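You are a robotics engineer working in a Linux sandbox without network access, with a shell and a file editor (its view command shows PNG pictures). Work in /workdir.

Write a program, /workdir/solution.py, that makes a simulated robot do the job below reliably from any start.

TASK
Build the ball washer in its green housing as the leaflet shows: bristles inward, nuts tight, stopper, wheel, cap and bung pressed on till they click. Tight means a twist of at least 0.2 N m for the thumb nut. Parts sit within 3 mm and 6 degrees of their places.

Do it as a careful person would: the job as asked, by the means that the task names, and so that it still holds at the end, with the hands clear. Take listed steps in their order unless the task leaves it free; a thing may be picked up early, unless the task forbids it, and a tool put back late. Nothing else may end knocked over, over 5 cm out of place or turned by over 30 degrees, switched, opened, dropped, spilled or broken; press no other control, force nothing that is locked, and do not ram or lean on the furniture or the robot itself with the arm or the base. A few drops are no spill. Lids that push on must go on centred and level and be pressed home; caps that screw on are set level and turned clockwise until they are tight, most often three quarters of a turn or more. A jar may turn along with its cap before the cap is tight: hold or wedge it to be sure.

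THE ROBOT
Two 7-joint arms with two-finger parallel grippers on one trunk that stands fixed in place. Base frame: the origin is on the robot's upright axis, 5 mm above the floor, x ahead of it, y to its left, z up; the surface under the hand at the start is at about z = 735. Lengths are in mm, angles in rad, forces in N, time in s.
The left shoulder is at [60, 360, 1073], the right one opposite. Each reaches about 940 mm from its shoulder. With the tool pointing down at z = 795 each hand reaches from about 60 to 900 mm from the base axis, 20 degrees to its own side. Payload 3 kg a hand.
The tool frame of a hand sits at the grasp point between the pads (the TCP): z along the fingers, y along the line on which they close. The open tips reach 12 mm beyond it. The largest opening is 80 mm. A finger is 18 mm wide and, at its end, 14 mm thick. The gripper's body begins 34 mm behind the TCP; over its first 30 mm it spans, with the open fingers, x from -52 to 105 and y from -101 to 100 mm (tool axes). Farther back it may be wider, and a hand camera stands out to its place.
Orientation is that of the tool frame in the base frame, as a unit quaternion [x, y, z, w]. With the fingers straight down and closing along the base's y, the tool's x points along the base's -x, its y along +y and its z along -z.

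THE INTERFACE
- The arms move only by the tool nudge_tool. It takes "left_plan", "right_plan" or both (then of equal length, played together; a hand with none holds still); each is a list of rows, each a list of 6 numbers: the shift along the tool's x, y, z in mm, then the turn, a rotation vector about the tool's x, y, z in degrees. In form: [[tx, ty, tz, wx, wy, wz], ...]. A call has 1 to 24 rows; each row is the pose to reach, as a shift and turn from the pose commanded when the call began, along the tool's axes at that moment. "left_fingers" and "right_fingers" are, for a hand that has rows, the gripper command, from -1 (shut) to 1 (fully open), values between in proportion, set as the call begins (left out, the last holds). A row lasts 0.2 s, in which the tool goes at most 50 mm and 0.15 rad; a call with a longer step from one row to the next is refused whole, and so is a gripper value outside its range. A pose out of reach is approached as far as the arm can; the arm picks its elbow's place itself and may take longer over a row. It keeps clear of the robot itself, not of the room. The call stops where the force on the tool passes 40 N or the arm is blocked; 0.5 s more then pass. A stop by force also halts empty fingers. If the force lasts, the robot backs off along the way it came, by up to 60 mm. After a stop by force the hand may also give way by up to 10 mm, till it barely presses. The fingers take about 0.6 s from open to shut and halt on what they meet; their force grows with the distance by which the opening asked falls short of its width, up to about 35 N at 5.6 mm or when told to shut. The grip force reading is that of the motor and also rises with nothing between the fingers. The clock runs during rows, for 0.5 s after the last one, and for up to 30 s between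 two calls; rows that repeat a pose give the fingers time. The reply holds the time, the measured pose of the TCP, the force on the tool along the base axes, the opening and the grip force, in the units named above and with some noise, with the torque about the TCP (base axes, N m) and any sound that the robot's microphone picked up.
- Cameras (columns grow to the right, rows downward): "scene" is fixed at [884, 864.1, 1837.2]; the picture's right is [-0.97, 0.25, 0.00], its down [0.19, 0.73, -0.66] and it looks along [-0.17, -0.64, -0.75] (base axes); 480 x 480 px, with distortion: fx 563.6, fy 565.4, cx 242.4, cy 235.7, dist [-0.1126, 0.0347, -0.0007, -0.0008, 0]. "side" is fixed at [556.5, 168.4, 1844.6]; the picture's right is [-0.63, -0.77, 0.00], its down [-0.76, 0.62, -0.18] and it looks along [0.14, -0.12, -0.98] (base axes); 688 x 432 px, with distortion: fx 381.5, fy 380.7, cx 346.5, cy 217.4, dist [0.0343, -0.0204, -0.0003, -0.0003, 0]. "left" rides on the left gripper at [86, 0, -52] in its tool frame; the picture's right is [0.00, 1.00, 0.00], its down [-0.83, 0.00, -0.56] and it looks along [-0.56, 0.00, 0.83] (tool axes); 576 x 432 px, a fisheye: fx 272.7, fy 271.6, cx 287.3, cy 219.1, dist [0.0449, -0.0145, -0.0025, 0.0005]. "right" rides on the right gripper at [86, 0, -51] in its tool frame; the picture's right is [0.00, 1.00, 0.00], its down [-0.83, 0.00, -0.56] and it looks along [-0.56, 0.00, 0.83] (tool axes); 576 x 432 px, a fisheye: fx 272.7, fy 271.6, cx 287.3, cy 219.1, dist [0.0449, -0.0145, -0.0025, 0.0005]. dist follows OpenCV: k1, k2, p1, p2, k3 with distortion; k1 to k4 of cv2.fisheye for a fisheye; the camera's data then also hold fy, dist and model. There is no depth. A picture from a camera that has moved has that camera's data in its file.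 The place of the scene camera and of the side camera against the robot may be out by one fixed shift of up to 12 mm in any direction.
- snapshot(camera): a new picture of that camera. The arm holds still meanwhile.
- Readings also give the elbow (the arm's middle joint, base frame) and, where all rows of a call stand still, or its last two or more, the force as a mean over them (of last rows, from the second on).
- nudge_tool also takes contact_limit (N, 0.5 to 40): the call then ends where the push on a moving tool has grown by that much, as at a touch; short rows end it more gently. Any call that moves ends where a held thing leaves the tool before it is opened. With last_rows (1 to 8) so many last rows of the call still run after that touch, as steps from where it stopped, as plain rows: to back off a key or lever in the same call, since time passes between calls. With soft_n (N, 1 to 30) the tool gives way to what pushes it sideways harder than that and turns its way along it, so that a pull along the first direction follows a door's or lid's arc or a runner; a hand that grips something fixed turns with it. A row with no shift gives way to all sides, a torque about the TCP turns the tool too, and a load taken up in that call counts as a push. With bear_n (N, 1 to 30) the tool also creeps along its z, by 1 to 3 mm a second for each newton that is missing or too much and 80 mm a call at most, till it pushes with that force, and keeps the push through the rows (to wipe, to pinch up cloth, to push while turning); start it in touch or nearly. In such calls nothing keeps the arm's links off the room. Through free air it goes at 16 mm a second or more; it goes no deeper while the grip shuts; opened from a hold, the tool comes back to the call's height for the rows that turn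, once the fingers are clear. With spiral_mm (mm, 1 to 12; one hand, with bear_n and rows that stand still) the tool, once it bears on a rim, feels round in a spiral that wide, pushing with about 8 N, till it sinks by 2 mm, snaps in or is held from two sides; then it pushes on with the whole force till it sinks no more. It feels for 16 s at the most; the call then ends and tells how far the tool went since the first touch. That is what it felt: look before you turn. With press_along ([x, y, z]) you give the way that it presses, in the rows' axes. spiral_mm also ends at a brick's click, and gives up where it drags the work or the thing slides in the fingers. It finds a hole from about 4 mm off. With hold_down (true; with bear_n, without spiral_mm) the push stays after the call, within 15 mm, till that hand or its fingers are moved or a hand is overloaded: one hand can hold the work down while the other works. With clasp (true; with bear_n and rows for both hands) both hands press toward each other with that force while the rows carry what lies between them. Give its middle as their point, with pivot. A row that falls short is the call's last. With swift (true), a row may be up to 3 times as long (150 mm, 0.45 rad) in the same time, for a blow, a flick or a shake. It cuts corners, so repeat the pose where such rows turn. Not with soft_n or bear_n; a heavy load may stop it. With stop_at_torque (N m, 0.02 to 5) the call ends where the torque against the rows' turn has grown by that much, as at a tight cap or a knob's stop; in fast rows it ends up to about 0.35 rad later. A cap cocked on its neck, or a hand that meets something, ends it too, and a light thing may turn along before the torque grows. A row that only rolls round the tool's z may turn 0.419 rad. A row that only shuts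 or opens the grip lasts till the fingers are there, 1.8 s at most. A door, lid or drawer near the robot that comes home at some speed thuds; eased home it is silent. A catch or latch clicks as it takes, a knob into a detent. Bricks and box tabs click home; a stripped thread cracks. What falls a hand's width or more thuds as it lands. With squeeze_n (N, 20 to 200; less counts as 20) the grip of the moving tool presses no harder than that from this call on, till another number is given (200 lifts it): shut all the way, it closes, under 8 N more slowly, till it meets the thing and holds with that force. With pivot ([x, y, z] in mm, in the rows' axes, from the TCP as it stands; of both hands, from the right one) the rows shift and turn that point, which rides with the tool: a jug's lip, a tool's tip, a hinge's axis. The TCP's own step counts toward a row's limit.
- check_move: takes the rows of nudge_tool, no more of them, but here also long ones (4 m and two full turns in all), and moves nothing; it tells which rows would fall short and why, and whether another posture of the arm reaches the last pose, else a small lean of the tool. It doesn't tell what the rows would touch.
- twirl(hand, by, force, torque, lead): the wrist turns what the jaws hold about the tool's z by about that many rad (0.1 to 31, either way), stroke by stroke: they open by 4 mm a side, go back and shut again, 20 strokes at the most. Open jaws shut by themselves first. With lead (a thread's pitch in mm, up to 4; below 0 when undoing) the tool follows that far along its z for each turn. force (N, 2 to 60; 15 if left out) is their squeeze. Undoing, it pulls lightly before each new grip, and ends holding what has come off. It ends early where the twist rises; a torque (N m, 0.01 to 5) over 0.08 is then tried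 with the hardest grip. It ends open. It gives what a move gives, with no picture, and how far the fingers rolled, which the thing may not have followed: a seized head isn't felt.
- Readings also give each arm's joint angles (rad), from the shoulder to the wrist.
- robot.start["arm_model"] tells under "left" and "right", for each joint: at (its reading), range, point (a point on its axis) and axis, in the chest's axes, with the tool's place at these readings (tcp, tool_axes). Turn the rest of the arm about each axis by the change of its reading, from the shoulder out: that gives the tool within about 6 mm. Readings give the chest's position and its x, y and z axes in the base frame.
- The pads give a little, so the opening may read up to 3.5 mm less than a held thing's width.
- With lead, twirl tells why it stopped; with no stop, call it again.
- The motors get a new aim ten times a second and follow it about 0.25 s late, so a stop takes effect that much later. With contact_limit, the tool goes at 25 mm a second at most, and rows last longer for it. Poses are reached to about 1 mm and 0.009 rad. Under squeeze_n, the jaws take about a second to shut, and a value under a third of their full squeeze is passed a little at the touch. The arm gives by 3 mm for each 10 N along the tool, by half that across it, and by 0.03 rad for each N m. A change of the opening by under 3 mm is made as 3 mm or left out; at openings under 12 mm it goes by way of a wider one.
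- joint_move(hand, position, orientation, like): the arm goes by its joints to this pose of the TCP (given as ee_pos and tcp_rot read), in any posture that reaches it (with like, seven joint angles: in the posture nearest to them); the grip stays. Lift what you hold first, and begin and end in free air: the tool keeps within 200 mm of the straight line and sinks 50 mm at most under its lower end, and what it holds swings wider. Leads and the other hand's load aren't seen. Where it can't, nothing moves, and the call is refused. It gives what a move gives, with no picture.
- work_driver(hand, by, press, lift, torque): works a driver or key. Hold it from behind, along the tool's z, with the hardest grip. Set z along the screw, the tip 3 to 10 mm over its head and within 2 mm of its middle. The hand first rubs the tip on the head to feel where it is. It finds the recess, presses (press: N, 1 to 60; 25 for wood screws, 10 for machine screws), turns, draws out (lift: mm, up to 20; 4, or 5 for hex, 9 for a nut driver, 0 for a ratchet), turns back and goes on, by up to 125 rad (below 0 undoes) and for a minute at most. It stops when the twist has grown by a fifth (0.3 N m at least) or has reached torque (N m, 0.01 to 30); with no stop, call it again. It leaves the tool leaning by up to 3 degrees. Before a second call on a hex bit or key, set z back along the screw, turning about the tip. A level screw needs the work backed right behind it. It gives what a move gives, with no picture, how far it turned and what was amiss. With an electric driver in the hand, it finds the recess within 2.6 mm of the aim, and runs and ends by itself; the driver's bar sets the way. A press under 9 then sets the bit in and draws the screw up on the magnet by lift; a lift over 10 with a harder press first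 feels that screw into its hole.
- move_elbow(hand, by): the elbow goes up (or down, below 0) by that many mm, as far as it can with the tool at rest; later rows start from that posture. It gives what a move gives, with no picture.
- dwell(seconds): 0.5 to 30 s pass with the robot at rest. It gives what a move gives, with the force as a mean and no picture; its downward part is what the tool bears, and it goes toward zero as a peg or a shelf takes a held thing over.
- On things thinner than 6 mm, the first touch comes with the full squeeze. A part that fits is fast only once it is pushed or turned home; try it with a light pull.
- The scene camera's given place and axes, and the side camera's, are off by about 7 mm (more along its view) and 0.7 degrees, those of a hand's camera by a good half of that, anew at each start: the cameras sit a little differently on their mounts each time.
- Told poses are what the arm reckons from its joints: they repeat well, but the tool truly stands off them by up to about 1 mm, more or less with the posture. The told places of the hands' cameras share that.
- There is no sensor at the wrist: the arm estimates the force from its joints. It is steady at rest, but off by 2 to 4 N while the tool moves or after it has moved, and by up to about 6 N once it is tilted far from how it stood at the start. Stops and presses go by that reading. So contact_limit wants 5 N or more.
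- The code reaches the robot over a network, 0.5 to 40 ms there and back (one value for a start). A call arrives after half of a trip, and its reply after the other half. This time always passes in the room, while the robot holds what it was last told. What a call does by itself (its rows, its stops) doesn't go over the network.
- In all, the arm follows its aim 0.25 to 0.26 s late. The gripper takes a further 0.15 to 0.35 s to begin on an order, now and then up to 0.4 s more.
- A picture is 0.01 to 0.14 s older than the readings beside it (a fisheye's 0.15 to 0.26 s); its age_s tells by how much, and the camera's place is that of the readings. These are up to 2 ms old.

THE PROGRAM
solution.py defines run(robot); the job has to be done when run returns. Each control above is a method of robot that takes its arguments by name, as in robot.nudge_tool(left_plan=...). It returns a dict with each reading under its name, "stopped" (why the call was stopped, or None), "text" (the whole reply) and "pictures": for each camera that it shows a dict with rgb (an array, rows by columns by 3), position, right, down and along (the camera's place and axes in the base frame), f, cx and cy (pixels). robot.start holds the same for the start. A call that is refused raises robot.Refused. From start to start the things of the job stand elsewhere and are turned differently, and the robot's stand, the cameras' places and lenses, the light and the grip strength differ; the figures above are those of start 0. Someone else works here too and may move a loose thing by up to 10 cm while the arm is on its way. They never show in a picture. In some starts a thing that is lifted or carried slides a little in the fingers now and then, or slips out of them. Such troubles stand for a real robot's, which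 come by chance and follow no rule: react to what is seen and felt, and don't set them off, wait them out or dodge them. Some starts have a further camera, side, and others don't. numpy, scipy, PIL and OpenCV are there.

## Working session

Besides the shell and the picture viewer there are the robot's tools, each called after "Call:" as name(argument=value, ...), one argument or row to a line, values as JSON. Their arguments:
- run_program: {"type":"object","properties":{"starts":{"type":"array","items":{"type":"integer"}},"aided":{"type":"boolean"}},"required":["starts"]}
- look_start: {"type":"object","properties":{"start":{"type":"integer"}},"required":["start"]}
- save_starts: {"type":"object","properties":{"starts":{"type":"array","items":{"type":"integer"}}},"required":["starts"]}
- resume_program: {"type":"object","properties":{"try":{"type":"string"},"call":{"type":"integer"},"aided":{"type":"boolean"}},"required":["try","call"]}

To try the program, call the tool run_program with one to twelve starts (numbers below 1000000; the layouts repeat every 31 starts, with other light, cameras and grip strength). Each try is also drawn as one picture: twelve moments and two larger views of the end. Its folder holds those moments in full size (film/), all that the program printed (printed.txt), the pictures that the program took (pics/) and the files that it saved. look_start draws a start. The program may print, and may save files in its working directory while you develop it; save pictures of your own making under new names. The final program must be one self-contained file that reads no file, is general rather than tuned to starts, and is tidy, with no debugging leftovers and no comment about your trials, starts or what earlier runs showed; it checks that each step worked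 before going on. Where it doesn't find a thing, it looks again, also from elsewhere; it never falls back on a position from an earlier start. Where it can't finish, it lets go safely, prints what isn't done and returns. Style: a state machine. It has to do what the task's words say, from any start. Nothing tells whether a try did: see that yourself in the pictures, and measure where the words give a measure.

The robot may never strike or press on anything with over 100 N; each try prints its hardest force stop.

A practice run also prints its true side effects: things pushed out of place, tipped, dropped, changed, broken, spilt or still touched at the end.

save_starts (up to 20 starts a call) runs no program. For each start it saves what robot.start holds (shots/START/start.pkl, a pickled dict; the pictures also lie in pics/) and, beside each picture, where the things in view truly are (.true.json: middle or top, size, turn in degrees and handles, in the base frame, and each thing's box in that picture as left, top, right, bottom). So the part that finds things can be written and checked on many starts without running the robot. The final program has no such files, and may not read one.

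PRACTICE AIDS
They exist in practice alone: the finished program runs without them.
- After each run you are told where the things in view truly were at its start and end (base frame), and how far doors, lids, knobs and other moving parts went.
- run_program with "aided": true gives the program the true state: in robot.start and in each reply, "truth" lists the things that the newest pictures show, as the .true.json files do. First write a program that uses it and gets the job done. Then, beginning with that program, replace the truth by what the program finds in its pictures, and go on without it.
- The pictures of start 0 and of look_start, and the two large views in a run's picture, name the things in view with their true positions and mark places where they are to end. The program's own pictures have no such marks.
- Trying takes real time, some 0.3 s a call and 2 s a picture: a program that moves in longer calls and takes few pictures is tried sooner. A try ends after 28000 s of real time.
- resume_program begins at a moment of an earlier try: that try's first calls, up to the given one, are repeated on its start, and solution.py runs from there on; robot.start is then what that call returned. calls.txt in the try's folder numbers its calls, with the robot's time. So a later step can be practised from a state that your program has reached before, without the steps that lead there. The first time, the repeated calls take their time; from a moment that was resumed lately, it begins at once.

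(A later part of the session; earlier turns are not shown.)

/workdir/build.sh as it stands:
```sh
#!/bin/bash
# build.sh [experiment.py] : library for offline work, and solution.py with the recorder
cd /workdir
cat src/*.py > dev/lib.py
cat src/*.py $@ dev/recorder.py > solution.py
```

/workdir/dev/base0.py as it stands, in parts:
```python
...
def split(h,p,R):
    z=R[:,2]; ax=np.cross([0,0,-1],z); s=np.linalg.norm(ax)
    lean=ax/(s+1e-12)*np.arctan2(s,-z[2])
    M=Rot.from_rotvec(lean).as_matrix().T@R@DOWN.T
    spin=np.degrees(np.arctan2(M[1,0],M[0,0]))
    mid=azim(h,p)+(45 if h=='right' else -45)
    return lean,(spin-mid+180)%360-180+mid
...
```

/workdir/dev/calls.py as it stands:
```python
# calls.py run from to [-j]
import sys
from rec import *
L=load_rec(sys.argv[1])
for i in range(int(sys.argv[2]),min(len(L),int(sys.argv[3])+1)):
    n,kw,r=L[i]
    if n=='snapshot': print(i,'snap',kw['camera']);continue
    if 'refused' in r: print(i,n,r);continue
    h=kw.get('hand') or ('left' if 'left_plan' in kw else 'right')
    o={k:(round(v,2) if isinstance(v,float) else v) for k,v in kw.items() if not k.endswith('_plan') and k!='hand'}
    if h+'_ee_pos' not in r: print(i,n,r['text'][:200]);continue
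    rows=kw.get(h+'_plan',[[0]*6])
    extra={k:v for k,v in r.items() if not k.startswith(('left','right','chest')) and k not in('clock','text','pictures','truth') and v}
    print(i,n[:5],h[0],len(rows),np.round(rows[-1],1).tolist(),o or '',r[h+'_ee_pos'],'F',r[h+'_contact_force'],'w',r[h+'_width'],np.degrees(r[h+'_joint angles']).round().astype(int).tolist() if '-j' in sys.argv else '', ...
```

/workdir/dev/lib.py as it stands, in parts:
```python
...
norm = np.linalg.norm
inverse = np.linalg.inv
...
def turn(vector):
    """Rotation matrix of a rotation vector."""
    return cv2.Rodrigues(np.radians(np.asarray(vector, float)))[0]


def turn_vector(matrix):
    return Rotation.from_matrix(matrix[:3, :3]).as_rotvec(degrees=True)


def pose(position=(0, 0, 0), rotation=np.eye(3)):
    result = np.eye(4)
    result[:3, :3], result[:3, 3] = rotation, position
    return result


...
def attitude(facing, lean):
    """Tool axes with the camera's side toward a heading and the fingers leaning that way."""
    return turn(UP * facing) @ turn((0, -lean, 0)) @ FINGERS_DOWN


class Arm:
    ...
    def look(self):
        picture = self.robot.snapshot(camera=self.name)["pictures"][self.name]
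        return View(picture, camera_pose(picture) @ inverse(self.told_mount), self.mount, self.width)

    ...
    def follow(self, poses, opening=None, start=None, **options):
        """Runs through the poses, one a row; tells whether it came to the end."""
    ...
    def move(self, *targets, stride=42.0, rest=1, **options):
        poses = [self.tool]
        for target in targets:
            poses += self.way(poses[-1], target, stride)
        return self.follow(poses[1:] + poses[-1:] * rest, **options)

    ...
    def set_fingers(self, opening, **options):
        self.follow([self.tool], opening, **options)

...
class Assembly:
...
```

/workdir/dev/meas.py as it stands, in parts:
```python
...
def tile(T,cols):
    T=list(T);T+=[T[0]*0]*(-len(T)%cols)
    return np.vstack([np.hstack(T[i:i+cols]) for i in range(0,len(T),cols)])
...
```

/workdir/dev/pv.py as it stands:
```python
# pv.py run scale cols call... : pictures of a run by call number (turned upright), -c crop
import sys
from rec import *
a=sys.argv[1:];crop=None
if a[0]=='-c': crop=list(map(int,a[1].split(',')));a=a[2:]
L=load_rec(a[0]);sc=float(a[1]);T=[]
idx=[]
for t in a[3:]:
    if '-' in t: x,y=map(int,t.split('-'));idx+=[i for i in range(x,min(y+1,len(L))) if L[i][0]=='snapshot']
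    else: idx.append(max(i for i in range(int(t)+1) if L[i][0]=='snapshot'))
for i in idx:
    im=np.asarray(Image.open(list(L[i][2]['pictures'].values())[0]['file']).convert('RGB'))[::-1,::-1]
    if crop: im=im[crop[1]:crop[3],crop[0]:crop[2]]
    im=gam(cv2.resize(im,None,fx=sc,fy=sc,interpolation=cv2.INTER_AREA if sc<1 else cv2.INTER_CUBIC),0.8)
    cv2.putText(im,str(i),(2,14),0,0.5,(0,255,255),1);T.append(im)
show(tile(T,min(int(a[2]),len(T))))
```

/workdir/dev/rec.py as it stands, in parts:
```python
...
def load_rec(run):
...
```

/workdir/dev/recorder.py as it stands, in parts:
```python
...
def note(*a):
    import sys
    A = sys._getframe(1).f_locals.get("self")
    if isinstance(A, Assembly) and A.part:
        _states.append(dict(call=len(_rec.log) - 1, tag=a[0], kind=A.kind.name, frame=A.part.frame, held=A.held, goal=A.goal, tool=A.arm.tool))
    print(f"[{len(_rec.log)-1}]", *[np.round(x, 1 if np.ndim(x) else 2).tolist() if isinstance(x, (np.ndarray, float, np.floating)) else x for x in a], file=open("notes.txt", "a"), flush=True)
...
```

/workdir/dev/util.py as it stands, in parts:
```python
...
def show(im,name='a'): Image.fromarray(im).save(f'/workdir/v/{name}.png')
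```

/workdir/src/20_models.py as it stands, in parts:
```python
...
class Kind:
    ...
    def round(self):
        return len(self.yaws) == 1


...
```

```bash
cd /workdir/dev; sed -i "s/    print(i,n\[:5\]/    extra={k[:9]:str(v)[:58].split('): ')[-1] for k,v in extra.items() if not k.startswith('stopped in')}\n    print(i,n[:5]/" calls.py; c(){ python calls.py "$@" | sed 's/, /,/g; s/nudge //'; }; c 025_start34 179 183 -j; c 025_start52 126 130 -j; c 025_start35 1069 1073 -j; c 025_start36 460 468 -j;  c 025_start36 528 531 -j
```

```text
179 r 1 [0.0,0.0,0.0,0.0,-0.0,-0.0] {'right_fingers': -0.16} [628.7,-447.4,824.6] F [-0.6,0.8,-0.1] w 34.1 [-9,27,0,122,0,31,0]  
180 r 3 [0.3,0.9,7.9,-0.1,0.0,0.8]  [627.6,-446.3,817.3] F [-0.4,0.0,0.4] w 34.1 [-9,28,0,122,0,30,0]  
181 r 3 [-0.9,-0.0,0.6,0.5,-0.0,-0.1]  [628.8,-446.3,816.2] F [-0.8,0.4,0.2] w 34.1 [-9,28,0,122,0,30,1]  
182 r 3 [0.3,-0.2,-0.5,-0.1,0.0,-0.1]  [628.8,-446.3,816.2] F [-0.7,0.4,0.2] w 34.1 [-9,28,0,122,0,30,1]  
183 r 7 [0.3,-0.2,16.1,-0.1,0.0,-0.1] {'contact_limit': 8} [628.7,-446.4,813.7] F [-0.3,-0.1,1.0] w 34.1 [-9,28,0,121,0,30,1]  {'stopped': 'the force on the tool chang'}
126 r 1 [-0.0,-0.0,0.0,0.0,0.0,0.0] {'right_fingers': -0.16} [642.8,-245.4,829.5] F [-1.0,-0.3,0.8] w 33.8 [16,27,-5,127,-7,11,21]  
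127 r 3 [2.7,0.7,7.5,0.2,-0.1,-0.3]  [641.9,-244.8,822.0] F [-0.4,-1.4,1.4] w 33.8 [16,28,-5,127,-7,10,21]  
128 r 3 [-0.2,0.2,0.5,0.2,-0.1,-0.3]  [642.4,-244.5,821.7] F [-0.6,-0.8,-1.3] w 33.8 [16,28,-5,127,-8,10,21]  
129 r 3 [0.2,-0.1,0.1,-0.1,0.1,0.3]  [642.4,-244.5,820.5] F [0.2,-0.8,-0.6] w 33.8 [16,28,-5,127,-8,10,21]  
130 r 6 [4.2,-0.0,15.0,-0.2,-0.0,0.3] {'contact_limit': 8} [643.2,-244.7,818.8] F [-0.2,-1.4,1.9] w 33.8 [16,28,-5,127,-7,10,21]  {'stopped': 'the force on the tool chang'}
1069 r 1 [0.0,0.0,0.0,-0.0,0.0,0.0] {'right_fingers': -0.15} [852.2,-598.1,789.2] F [-0.6,0.7,-1.3] w 33.8 [-8,70,-16,54,21,43,-11]  
1070 r 3 [1.9,-0.2,7.3,0.2,-0.4,0.3]  [852.5,-598.7,781.8] F [0.3,1.6,-0.4] w 33.8 [-8,71,-17,54,21,43,-10]  
1071 r 3 [0.5,0.3,-0.0,-0.4,-0.1,-0.1]  [851.9,-597.7,781.6] F [1.1,1.5,-0.7] w 33.8 [-8,70,-16,55,22,42,-10]  
1072 r 3 [-0.4,-0.5,0.0,0.0,0.3,-0.2]  [851.9,-598.3,782.4] F [0.9,3.1,-1.5] w 33.8 [-8,71,-16,54,22,42,-11]  
1073 r 7 [4.6,-0.0,18.1,0.5,0.0,0.2] {'contact_limit': 8} [852.0,-598.0,764.2] F [0.0,0.6,0.1] w 33.8 [-8,73,-16,52,21,42,-10]  {'stopped': 'the force on the tool chang'}
460 l 19 [-226.6,-205.0,-118.9,-0.1,0.6,2.2]  [773.3,91.1,913.1] F [-0.6,1.8,-2.3] w 33.5 [-16,78,79,63,-75,87,-19]  
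461 move_ l 1 [0,0,0,0,0,0] {'by': 95.91} [773.3,91.4,913.2] F [-0.6,1.8,-2.3] w 33.5 [-16,78,79,63,-75,87,-19]  
462 l 6 [-63.6,-52.5,37.6,0.3,0.1,0.5]  [773.3,91.4,913.2] F [-0.6,1.7,-2.3] w 33.5 [-16,78,79,63,-75,87,-19]  
463 l 6 [-63.6,-52.5,37.6,0.3,0.1,0.5]  [773.3,91.4,913.2] F [-0.5,1.8,-2.2] w 33.5 [-16,78,79,63,-75,87,-19]  
464 l 6 [-63.6,-52.5,37.6,0.3,0.1,0.5]  [773.4,91.4,913.2] F [-0.6,1.7,-2.2] w 33.5 [-16,78,79,63,-75,87,-19]  
465 snap left
466 l 12 [-63.7,-52.6,54.5,0.3,0.1,0.5]  [773.3,91.4,913.2] F [-0.6,1.7,-2.3] w 33.5 [-16,78,79,63,-75,87,-19]  
467 l 12 [-63.7,-52.5,54.5,0.3,0.1,0.5]  [773.3,91.4,913.2] F [-0.5,1.7,-2.3] w 33.5 [-16,78,79,63,-75,87,-19]  
468 l 12 [-63.7,-52.5,54.5,0.3,0.1,0.5]  [773.3,91.4,913.2] F [-0.6,1.7,-2.3] w 33.5 [-16,78,79,63,-75,87,-19]  
528 r 24 [39.7,16.3,84.8,-2.4,4.0,10.4] {'contact_limit': 8} [713.5,-44.1,947.3] F [0.3,-1.0,-0.1] w 38.1 [30,82,-95,7,92,115,-30]  
529 r 24 [35.7,5.8,87.9,-1.7,4.4,10.4] {'contact_limit': 8} [711.9,-44.9,944.2] F [0.1,-0.4,0.0] w 38.1 [29,83,-94,5,93,115,-29]  
530 r 24 [26.7,-2.5,82.9,-0.8,4.2,9.6] {'contact_limit': 8} [711.4,-47.0,938.1] F [-0.9,-0.8,0.4] w 38.1 [29,83,-94,6,92,115,-29]  
531 r 1 [0.0,-0.0,0.0,-0.0,-0.0,-0.0] {'right_fingers': -1.0} [711.4,-47.0,938.0] F [-1.0,-0.8,0.5] w 0.0 [29,83,-94,6,92,115,-29]  
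```

```bash
cd /workdir/dev; c(){ python calls.py "$@" | sed -E 's/, /,/g; s/nudge //; s/ F \[[^]]*\]//; s/\.[0-9]([],])/\1/g'; }; c 025_start36 425 434 -j; c 025_start36 449 460 -j; echo; c 025_start36 483 495 -j;  c 025_start36 516 522 -j; python - <<'P'
from rec import *
L=load_rec('025_start36');print(L[461][2]['text'][:300]);print([l for l in L[462][2]['text'].split('\n') if not l.startswith(('left_','right_','chest'))])
m=L[0][2]['arm_model'];print(m.keys(),m['left'].keys())
for h in('left','right'):
  for j in m[h]['joints']: print(h,{k:np.round(np.degrees(v) if k in('at','range') else v,2).tolist() for k,v in j.items()})
P
```

```text
425 r 1 [0,0,0,-0,0,-0]  [746,-4,1040] w 22.0 [30,77,-123,6,123,106,-43]  
426 r 24 [549,119,-1,0,0,68]  [746,-5,1040] w 22.0 [30,78,-124,6,123,106,-43]  
427 r 1 [0,-0,0,-0,-0,-0]  [745,-5,1041] w 22.0 [30,78,-124,6,123,106,-43]  
428 r 24 [549,116,2,0,-0,67]  [745,-5,1041] w 22.0 [30,77,-118,6,118,106,-43]  
429 r 1 [-0,0,-0,0,-0,-0]  [745,-5,1041] w 22.0 [30,77,-118,6,118,106,-43]  
430 l 15 [-397,-165,1,-0,0,62] {'left_fingers': 1.0} [827,306,1039] w 79.9 [2,48,4,51,-3,81,-57]  
431 l 10 [0,0,183,0,-0,-0]  [827,307,855] w 79.9 [1,56,4,64,-4,61,-57]  
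432 l 3 [-0,0,-0,-0,-0,-0]  [828,307,856] w 79.9 [1,56,4,64,-4,60,-56]  
433 l 3 [0,-0,0,0,0,0]  [827,306,856] w 79.9 [1,56,4,64,-4,60,-56]  
434 l 3 [0,0,0,0,-0,-0]  [828,307,855] w 79.9 [1,56,4,64,-4,60,-56]  
449 l 1 [-0,0,0,-0,0,0] {'left_fingers': -1.0} [828,306,769] w 33.5 [2,65,4,59,-4,55,-56]  
450 l 6 [0,-0,-24,-0,-0,0]  [828,307,794] w 33.5 [1,62,4,62,-4,56,-56]  
451 snap left
452 r 18 [549,116,1,0,-0,67]  [746,-7,1041] w 22.0 [31,77,-115,6,114,106,-42]  
453 move_ r 1 [0,0,0,0,0,0] {'by': 35.26} [745,-7,1041] w 22.0 [30,78,-129,6,128,107,-42]  
454 r 24 [548,111,4,0,-0,67]  [745,-8,1041] w 22.0 [30,77,-129,5,128,107,-42]  
455 r 1 [-0,-0,0,-0,0,0]  [745,-8,1041] w 22.0 [30,77,-129,5,128,107,-42]  
456 r 24 [547,111,4,0,-0,67]  [745,-9,1042] w 22.0 [30,77,-123,6,122,107,-42]  
457 r 1 [0,-0,0,-0,0,0]  [745,-9,1042] w 22.0 [30,77,-123,6,122,107,-42]  
458 r 24 [547,107,9,0,-1,66]  [745,-9,1042] w 22.0 [30,77,-123,6,122,107,-42]  
459 r 1 [-0,-0,0,-0,0,0]  [745,-9,1042] w 22.0 [30,77,-123,6,122,107,-42]  
460 l 19 [-226,-205,-118,-0,0,2]  [773,91,913] w 33.5 [-16,78,79,63,-75,87,-19]  

483 l 19 [470,-178,-158,-7,2,-66]  [772,88,992] w 45.6 [-17,79,91,59,-74,93,-24]  
484 move_ l 1 [0,0,0,0,0,0] {'by': 106.72} [772,88,992] w 45.6 [-17,79,91,59,-74,93,-24]  
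485 l 23 [477,-171,-83,-7,2,-66]  [429,469,1039] w 45.6 [-112,83,116,144,-64,99,35]  
486 l 3 [-0,0,-0,-0,-0,0]  [430,470,1039] w 45.6 [-113,83,117,144,-64,99,35]  
487 l 3 [0,-0,-0,0,0,-0]  [430,470,1040] w 45.6 [-112,83,117,144,-64,99,35]  
488 r 12 [196,130,4,-10,27,43] {'right_fingers': 1.0} [743,-11,1042] w 79.9 [30,77,-117,6,116,108,-42]  
489 move_ r 1 [0,0,0,0,0,0] {'by': 32.62} [743,-11,1042] w 79.9 [29,78,-149,6,148,109,-41]  
490 r 15 [191,121,218,-10,27,42]  [742,-12,1041] w 79.9 [29,79,-149,7,148,109,-40]  
491 r 15 [189,118,218,-10,26,42]  [741,-13,1039] w 79.9 [29,78,-148,6,148,109,-39]  
492 r 15 [189,117,217,-10,26,42]  [739,-14,1036] w 79.9 [29,79,-145,7,144,110,-39]  
493 r 18 [185,110,218,-9,25,41]  [739,-14,1034] w 79.9 [29,78,-140,6,139,110,-39]  
494 r 18 [185,108,217,-9,25,41]  [737,-16,1032] w 79.9 [29,78,-134,6,133,110,-39]  
495 r 18 [183,105,216,-9,24,40]  [736,-17,1030] w 79.9 [30,78,-130,6,129,110,-38]  
516 r 1 [0,0,0,-0,-0,0] {'right_fingers': -0.05} [725,-26,1009] w 38.1 [30,79,-119,6,118,113,-37]  
517 r 10 [148,74,277,-7,19,38]  [724,-27,1007] w 38.1 [30,79,-114,6,113,113,-37]  
518 r 10 [144,74,276,-7,19,38]  [722,-27,1004] w 38.1 [30,79,-114,7,113,114,-37]  
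519 r 10 [143,68,274,-6,18,37]  [722,-28,1001] w 38.1 [30,79,-108,6,107,113,-36]  
520 r 24 [41,19,83,-3,4,11] {'contact_limit': 8} [721,-29,999] w 38.1 [30,79,-108,6,107,114,-36]  
521 r 24 [36,7,87,-2,5,11] {'contact_limit': 8} [720,-31,993] w 38.1 [30,79,-100,6,98,114,-35]  
522 r 24 [28,-2,90,-1,5,11] {'contact_limit': 8} [719,-33,986] w 38.1 [30,80,-100,6,98,114,-34]  
clock: 615.0
left_ee_pos: [773.3, 91.4, 913.2]
left_tcp_rot: [0.527, 0.85, 0.002, -0.001]
left_contact_force: [-0.6, 1.8, -2.3]
left_moment: [-0.25, 0.07, -0.05]
left_width: 33.5
left_grasp_force: 34.4
left_joint angles: [-0.279, 1.361, 1.384, 1.093, -1.302, 1.51, -0.326]
left_elbow: [383.0, 368.0, 
['clock: 615.8', 'left hand out of reach, approached as far as the arm can: row 1 (row 1: the arm would meet the other arm; short by 23.0 mm and 0.0 rad)', "left joints allow a turn about the tool's z of: [3.316, -0.175]"]
dict_keys(['left', 'right']) dict_keys(['at', 'range', 'point', 'axis', 'slides', 'tcp', 'tool_axes'])Traceback (most recent call last):
  File "<stdin>", line 5, in <module>
KeyError: 'joints'
```

```bash
cd /workdir/dev; c(){ python calls.py "$@" | sed -E 's/, /,/g; s/nudge //; s/ F \[[^]]*\]//; s/\.[0-9]([],])/\1/g'; }; grep "== rotor" ../runs/025_start36/notes.txt; c 025_start36 402 424 -j | awk 'NR<6||NR>15'; python - <<'P'
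from rec import *
L=load_rec('025_start36')
for i in(422,423,424):print([l[:330] for l in L[i][2]['text'].split('\n') if not l.startswith(('left_','right_','chest','clock'))])
m=L[0][2]['arm_model']
for h in('right',):
  for k,v in m[h].items(): print(h,k,np.round(np.degrees(v) if k in('at','range') else np.array(v,float),1).tolist())
print(np.degrees(m['left']['range']).round().tolist())
P
```

```text
[385] == rotor brush [0.0, 0.0] right 0 217.5 250.65 10 0.55
402 r 1 [0,0,0,0,-0,0] {'right_fingers': -1.0} [739,-407,799] w 9.9 [2,44,-7,95,8,41,-46]  
403 r 6 [-0,0,-25,0,0,-0]  [739,-407,825] w 9.9 [3,42,-7,95,7,44,-46]  
404 snap right
405 r 19 [-266,324,-57,0,-1,-33]  [753,11,882] w 9.9 [26,58,3,57,-2,64,-42]  
406 r 3 [-0,-0,-1,-0,-0,-0]  [754,11,884] w 9.9 [26,58,3,56,-2,65,-42]  
417 snap right
418 r 2 [0,0,0,0,0,0]  [756,12,844] w 9.9 [26,63,3,52,-2,64,-42]  
419 r 1 [0,0,-0,0,0,-0] {'right_fingers': -0.45} [756,12,844] w 22.0 [26,63,3,52,-2,64,-42]  
420 r 8 [-0,0,-45,0,0,-0]  [755,12,889] w 22.0 [26,59,3,53,-2,68,-42]  
421 snap right
422 r 21 [561,149,-155,0,0,70]  [746,-2,1040] w 22.0 [27,72,-2,6,2,102,-41]  
423 move_ r 1 [0,0,0,0,0,0] {'by': 122.5} [745,-3,1040] w 22.0 [30,78,-124,6,123,106,-43]  
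424 r 24 [551,118,-0,0,-0,68]  [746,-4,1040] w 22.0 [30,77,-123,5,123,106,-43]  
['right hand out of reach, approached as far as the arm can: row 6 (row 6: joint 4 at its end (1 is at the shoulder); short by 23.0 mm and 0.052 rad)', "right joints allow a turn about the tool's z of: [2.793, -2.793]"]
['right hand out of reach, approached as far as the arm can: row 1']
['right hand out of reach, approached as far as the arm can: row 1 (row 1: joint 4 at its end (1 is at the shoulder); short by 24.0 mm and 0.052 rad)', "right joints allow a turn about the tool's z of: [2.793, -2.793]"]
right at [11.3, -6.4, 5.1, 128.8, 0.7, 57.4, 16.0]
right range [[-164.0, 164.0], [-99.0, 99.0], [-164.0, 164.0], [6.0, 174.0], [-164.0, 164.0], [-33.0, 179.0], [-209.0, 119.0]]
right point [[60.0, -360.0, 0.0], [60.0, -360.0, 0.0], [25.3, -366.9, 314.0], [103.9, -343.8, 323.2], [457.9, -241.7, 187.0], [457.9, -241.7, 187.0], [542.9, -217.4, 80.4]]
right axis [[0.0, 0.0, 1.0], [-0.2, 1.0, 0.0], [-0.1, -0.0, 1.0], [-0.3, 1.0, -0.0], [0.8, 0.2, -0.5], [-0.3, 1.0, 0.0], [0.0, 0.0, -1.0]]
right slides [0.0, 0.0, 0.0, 0.0, 0.0, 0.0, 0.0]
right tcp [543.2, -217.3, -19.6]
right tool_axes [[-1.0, 0.0, -0.0], [0.0, 1.0, 0.0], [0.0, 0.0, -1.0]]
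[[-164.0, 164.0], [-99.0, 99.0], [-164.0, 164.0], [6.0, 174.0], [-164.0, 164.0], [-33.0, 179.0], [-209.0, 119.0]]
```

```bash
cd /workdir && cat > exp/e6.py <<'P'

def run(robot):
    A = Assembly(robot); R, L = A.arms
    def tell(r): return [l[:260] for l in r["text"].split("\n") if not l.startswith(("left_", "right_", "chest", "clock"))]
    def joints(a): return np.degrees(_rec.log[-1][2][a.name + "_joint angles"]).round().astype(int).tolist()
    M = np.array([540, 0, 990.])
    def tool(a, lean, roll, back):
        ax = turn((lean * a.sense, 0, 0)) @ attitude(roll, 0)
        return pose(M - ax[:, 2] * back, ax)
    def slerp(a, end):
        step = inverse(a.tool) @ end; v = turn_vector(step); n = int(max(norm(v) / 7.5, norm(step[:3, 3]) / 40)) + 1
        a.follow([a.tool @ pose(step[:3, 3] * k / n, turn(v * k / n)) for k in range(1, n + 1)] + [end])
    for a in (L, R): a.move(a.rest)
    for lean, rr, rl, op in ((45, 90, 270, 40), (45, 270, 90, 40), (90, 180, 90, 45), (90, 90, 180, 45)):
        for a, roll in ((R, rr), (L, rl)):
            slerp(a, tool(a, lean, 180, 150)); slerp(a, tool(a, lean, roll, 150)); a.set_fingers(op)
        slerp(R, tool(R, lean, rr, 0 if lean == 90 else 22)); note("R", lean, rr, joints(R), R.elbow, R.news)
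        for back in (80, 50, 35, 22) + ((10, 3, -3) if lean == 90 else ()):
            slerp(L, tool(L, lean, rl, back)); miss = norm((L.tool - tool(L, lean, rl, back))[:3, 3])
            if miss > 2: break
        note("L", back, miss, joints(L), L.elbow, L.force, L.news)
        L.look(); robot.snapshot(camera="scene")
        r = robot.check_move(left_plan=[[0, 0, 10 * k, 0, 0, 0] for k in range(1, 10)]); note("check", tell(r), [k for k in r if not k.startswith(("left_", "right_"))])
        r = robot.check_move(left_plan=[[0, 0, -100, 0, 0, 0]]); note("check", tell(r))
        slerp(L, tool(L, lean, rl, 150)); slerp(R, tool(R, lean, rr, 150))
P
./build.sh exp/e6.py
```

```text
(no output)
```

Call:
run_program(
  starts=[2],
  aided=true,
)

```text
start 2: the program ran to its end; ended at 94 s after 76 calls; force stops 0; side effects: none; picture: runs/026_start2/film.png
truly, at the start (base frame, mm): floor brush middle [629.0, 386.0, 764.0], turned -102.0 degrees; stiff brush middle [633.0, -200.0, 787.0], turned -94.0 degrees; soft brush middle [626.0, -294.0, 787.0], turned -94.0 degrees; stiff brush middle [629.0, -247.0, 787.0], turned -94.0 degrees; soft brush middle [623.0, -341.0, 787.0], turned -94.0 degrees; stiff brush middle [616.0, -435.0, 787.0], turned -94.0 degrees; soft brush middle [619.0, -388.0, 787.0], turned -94.0 degrees; rotor brush middle [730.0, -435.0, 794.0], turned -97.0 degrees; seal ring middle [769.0, -281.0, 754.0], turned -95.0 degrees; washer cover middle [828.0, 263.0, 771.0], turned -96.0 degrees; bearing bush middle [628.0, 168.0, 769.0], turned -86.0 degrees; towel post middle [672.0, 254.0, 805.0], turned -86.0 degrees; groove brush middle [677.0, 179.0, 794.0], turned -86.0 degrees; thumb nut middle [545.0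, -52.0, 757.0], turned -105.0 degrees; thumb nut middle [528.0, -235.0, 757.0], turned -79.0 degrees; thumb nut middle [567.0, -326.0, 757.0], turned -86.0 degrees
truly, at the end (base frame, mm): floor brush middle [629.0, 386.0, 764.0], turned -102.0 degrees; stiff brush middle [633.0, -200.0, 787.0], turned -94.0 degrees; soft brush middle [626.0, -294.0, 787.0], turned -94.0 degrees; stiff brush middle [629.0, -247.0, 787.0], turned -94.0 degrees; soft brush middle [623.0, -341.0, 787.0], turned -94.0 degrees; stiff brush middle [616.0, -435.0, 787.0], turned -94.0 degrees; soft brush middle [619.0, -388.0, 787.0], turned -94.0 degrees; rotor brush middle [730.0, -435.0, 794.0], turned -97.0 degrees; seal ring middle [769.0, -281.0, 754.0], turned -95.0 degrees; washer cover middle [828.0, 263.0, 771.0], turned -96.0 degrees; bearing bush middle [628.0, 168.0, 769.0], turned -86.0 degrees; towel post middle [672.0, 254.0, 805.0], turned -86.0 degrees; groove brush middle [677.0, 179.0, 794.0], turned -86.0 degrees; thumb nut middle [545.0, -52.0, 757.0], turned -105.0 degrees; thumb nut middle [528.0, -235.0, 757.0], turned -79.0 degrees; thumb nut middle [567.0, -326.0, 757.0], turned -86.0 degrees
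cpu 0 calls 77
```

```bash
cd /workdir && cat runs/026*/notes.txt | cut -c1-600; cd dev; python pv.py 026 0.55 4 3-200 2>&1 | tail -1
```

```text
[11] R 45 90 [23, 7, 7, 127, 65, 42, 70] [165.0, -306.0, 1377.1] []
[13] L 50 3.48 [27, 3, -1, 128, 64, 46, 70] [150.0, 315.0, 1383.9] [2.0, 3.1, 7.5] []
[16] check ['every row is in reach'] ['stopped', 'text', 'every row is in reach', 'truth', 'pictures']
[17] check ['every row is in reach']
[26] R 45 270 [26, 7, 3, 127, 65, 43, -111] [164.1, -304.0, 1377.0] []
[30] L 22 0.58 [32, 7, -3, 127, 66, 43, -111] [162.9, 301.0, 1377.1] [1.9, -0.8, -0.2] []
[33] check ['every row is in reach'] ['stopped', 'text', 'every row is in reach', 'truth', 'pictures']
[34] check ['every row is in reach']
[43] R 90 180 [21, 20, -1, 128, 107, 80, -58] [231.9, -297.1, 1343.0] []
[50] L -3 0.5 [30, 20, -11, 128, 109, 82, -148] [225.9, 281.0, 1343.0] [1.4, -0.3, 0.6] []
[53] check ['every row is in reach'] ['stopped', 'text', 'every row is in reach', 'truth', 'pictures']
[54] check ['every row is in reach']
[63] R 90 90 [20, 19, -1, 128, 107, 80, 32] [232.0, -298.0, 1344.0] []
[70] L -3 0.42 [30, 20, -11, 128, 109, 82, -58] [227.1, 281.1, 1343.0] [3.0, 0.6, 1.5] []
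[73] check ['every row is in reach'] ['stopped', 'text', 'every row is in reach', 'truth', 'pictures']
[74] check ['every row is in reach']
ValueError: all the input array dimensions except for the concatenation axis must match exactly, but along dimension 0, the array at index 0 has size 238 and the array at index 1 has size 264
```

```bash
cd /workdir; cat > dev/stat.py <<'P'
import sys,glob,re,collections
D=collections.defaultdict(list)
for f in sorted(glob.glob(f'/workdir/runs/{sys.argv[1]}*/notes.txt')):
    k=None
    for l in open(f):
        if '==' in l: k=l.split('==')[1].split('[')[0].strip()
        m=re.match(r'\[\d+\] insert (\S+) (\S+)',l)
        if m: D[k].append(f"{float(m[2]):.0f}"+(f"/{float(m[1]):.0f}" if float(m[1]) else ''))
        m=re.match(r'\[\d+\] spiral (\S+) .*touch: \[(.*?)\]',l)
        if m: D[k][-1]+=f">{float(m[1]):.0f}({m[2].replace(' ','')})"
for k,v in D.items(): print(k,*v)
P
mv dev/stat.py dev/inserts.py; python dev/inserts.py 025; cd dev; python - <<'P'
from rec import *
T=[]
for run,idx in(('025_start31',[-2]),('025_start43',[-2]),('025_start37',[374,379,381,385])):
    L=load_rec(run)
    for i in idx: T.append(gam(cv2.resize(np.asarray(Image.open(list(L[i][2]['pictures'].values())[0]['file']).convert('RGB'))[::-1,::-1],None,fx=0.8,fy=0.8,interpolation=cv2.INTER_AREA),0.8))
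    print([t for t in L[-2][2]['truth'] if t['tilt']>3])
show(tile(T,3))
P
```

```text
floor brush 2/3 2/3 -0 14/14 0 -1 3/3 42/4>-0(-0.7,0.1,0.0) 5/5 0 5/4 4/4
stiff brush -1 -0 -0 -1 1 1 -0 -1 1 -0 1 0 0 -0 -0 -0 -0 -0 -0 -0 -0 -0 0 0 42>0(-1.1,0.8,-0.1) -0 1 1 0 0 0
soft brush -0 -0 3>1(-1.3,-0.9,-0.1) 1 -0 0 -0 -0 2 -0 0 0 0 45>-0(1.0,0.3,-45.6) 0 0 -0 1 0 1 -0 0 -0 0 -1 1
seal ring 11/9 14/8>12(-1.7,-0.8,-0.1) 12/9 12/9>12(-3.5,2.4,-0.2) 10/9 11/9 10/9
rotor brush -0 -1 -1 -1 -0 -0 -0
cover 0 -0 80>43(-0.7,-2.1,-23.2) 20>13(0.6,1.4,-6.6) 0 -0 0
thumb nut 8 6 12>7(0.0,0.0,0.0) 7 6 12>11(2.6,4.2,-0.5) 6 14>14(0.3,-1.6,-0.6) 6 6 11>6(0.1,0.1,-0.2) 11>6(-0.2,-0.3,-5.1) 7 10>6(-0.8,-0.6,-4.6) 10>6(0.4,-0.3,-4.8) 6
stopper 3>2(-1.0,-0.6,0.6) 4>2(-1.5,-1.0,-3.1)
bearing bush 18>1(-1.7,-2.3,-17.2) 17>-0(-1.0,-1.0,-17.2)
wheel 1
groove brush 0
towel post -1
cap 2
bung 8>5(-2.0,-0.7,-3.6)
[{'name': 'soft brush', 'centre': [719.0, -206.0, 744.0], 'size': [30.0, 14.0, 64.0], 'yaw': -5.0, 'tilt': 90, 'foot_top_z': [737.0, 752.0]}]
[{'name': 'soft brush', 'centre': [604.0, -344.0, 780.0], 'size': [30.0, 14.0, 64.0], 'yaw': -101.0, 'tilt': 34, 'foot_top_z': [744.0, 816.0]}]
[{'name': 'seal ring', 'centre': [742.0, 135.0, 815.0], 'size': [174.0, 174.0, 9.0], 'yaw': -66.0, 'tilt': 7, 'foot_top_z': [797.0, 833.0]}, {'name': 'washer cover', 'centre': [754.0, 134.0, 841.0], 'size': [205.0, 199.0, 43.0], 'yaw': -83.0, 'tilt': 7, 'foot_top_z': [807.0, 876.0]}, {'name': 'thumb nut', 'centre': [709.0, 43.0, 864.0], 'size': [26.0, 26.0, 14.0], 'yaw': -62.0, 'tilt': 7, 'foot_top_z': [855.0, 873.0]}, {'name': 'thumb nut', 'centre': [680.0, 275.0, 755.0], 'size': [26.0, 26.0, 14.0], 'yaw': -15.0, 'tilt': 180, 'foot_top_z': [748.0, 762.0]}, {'name': 'thumb nut', 'centre': [842.0, 154.0, 853.0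], 'size': [26.0, 26.0, 14.0], 'yaw': -61.0, 'tilt': 16, 'foot_top_z': [841.0, 864.0]}]
```

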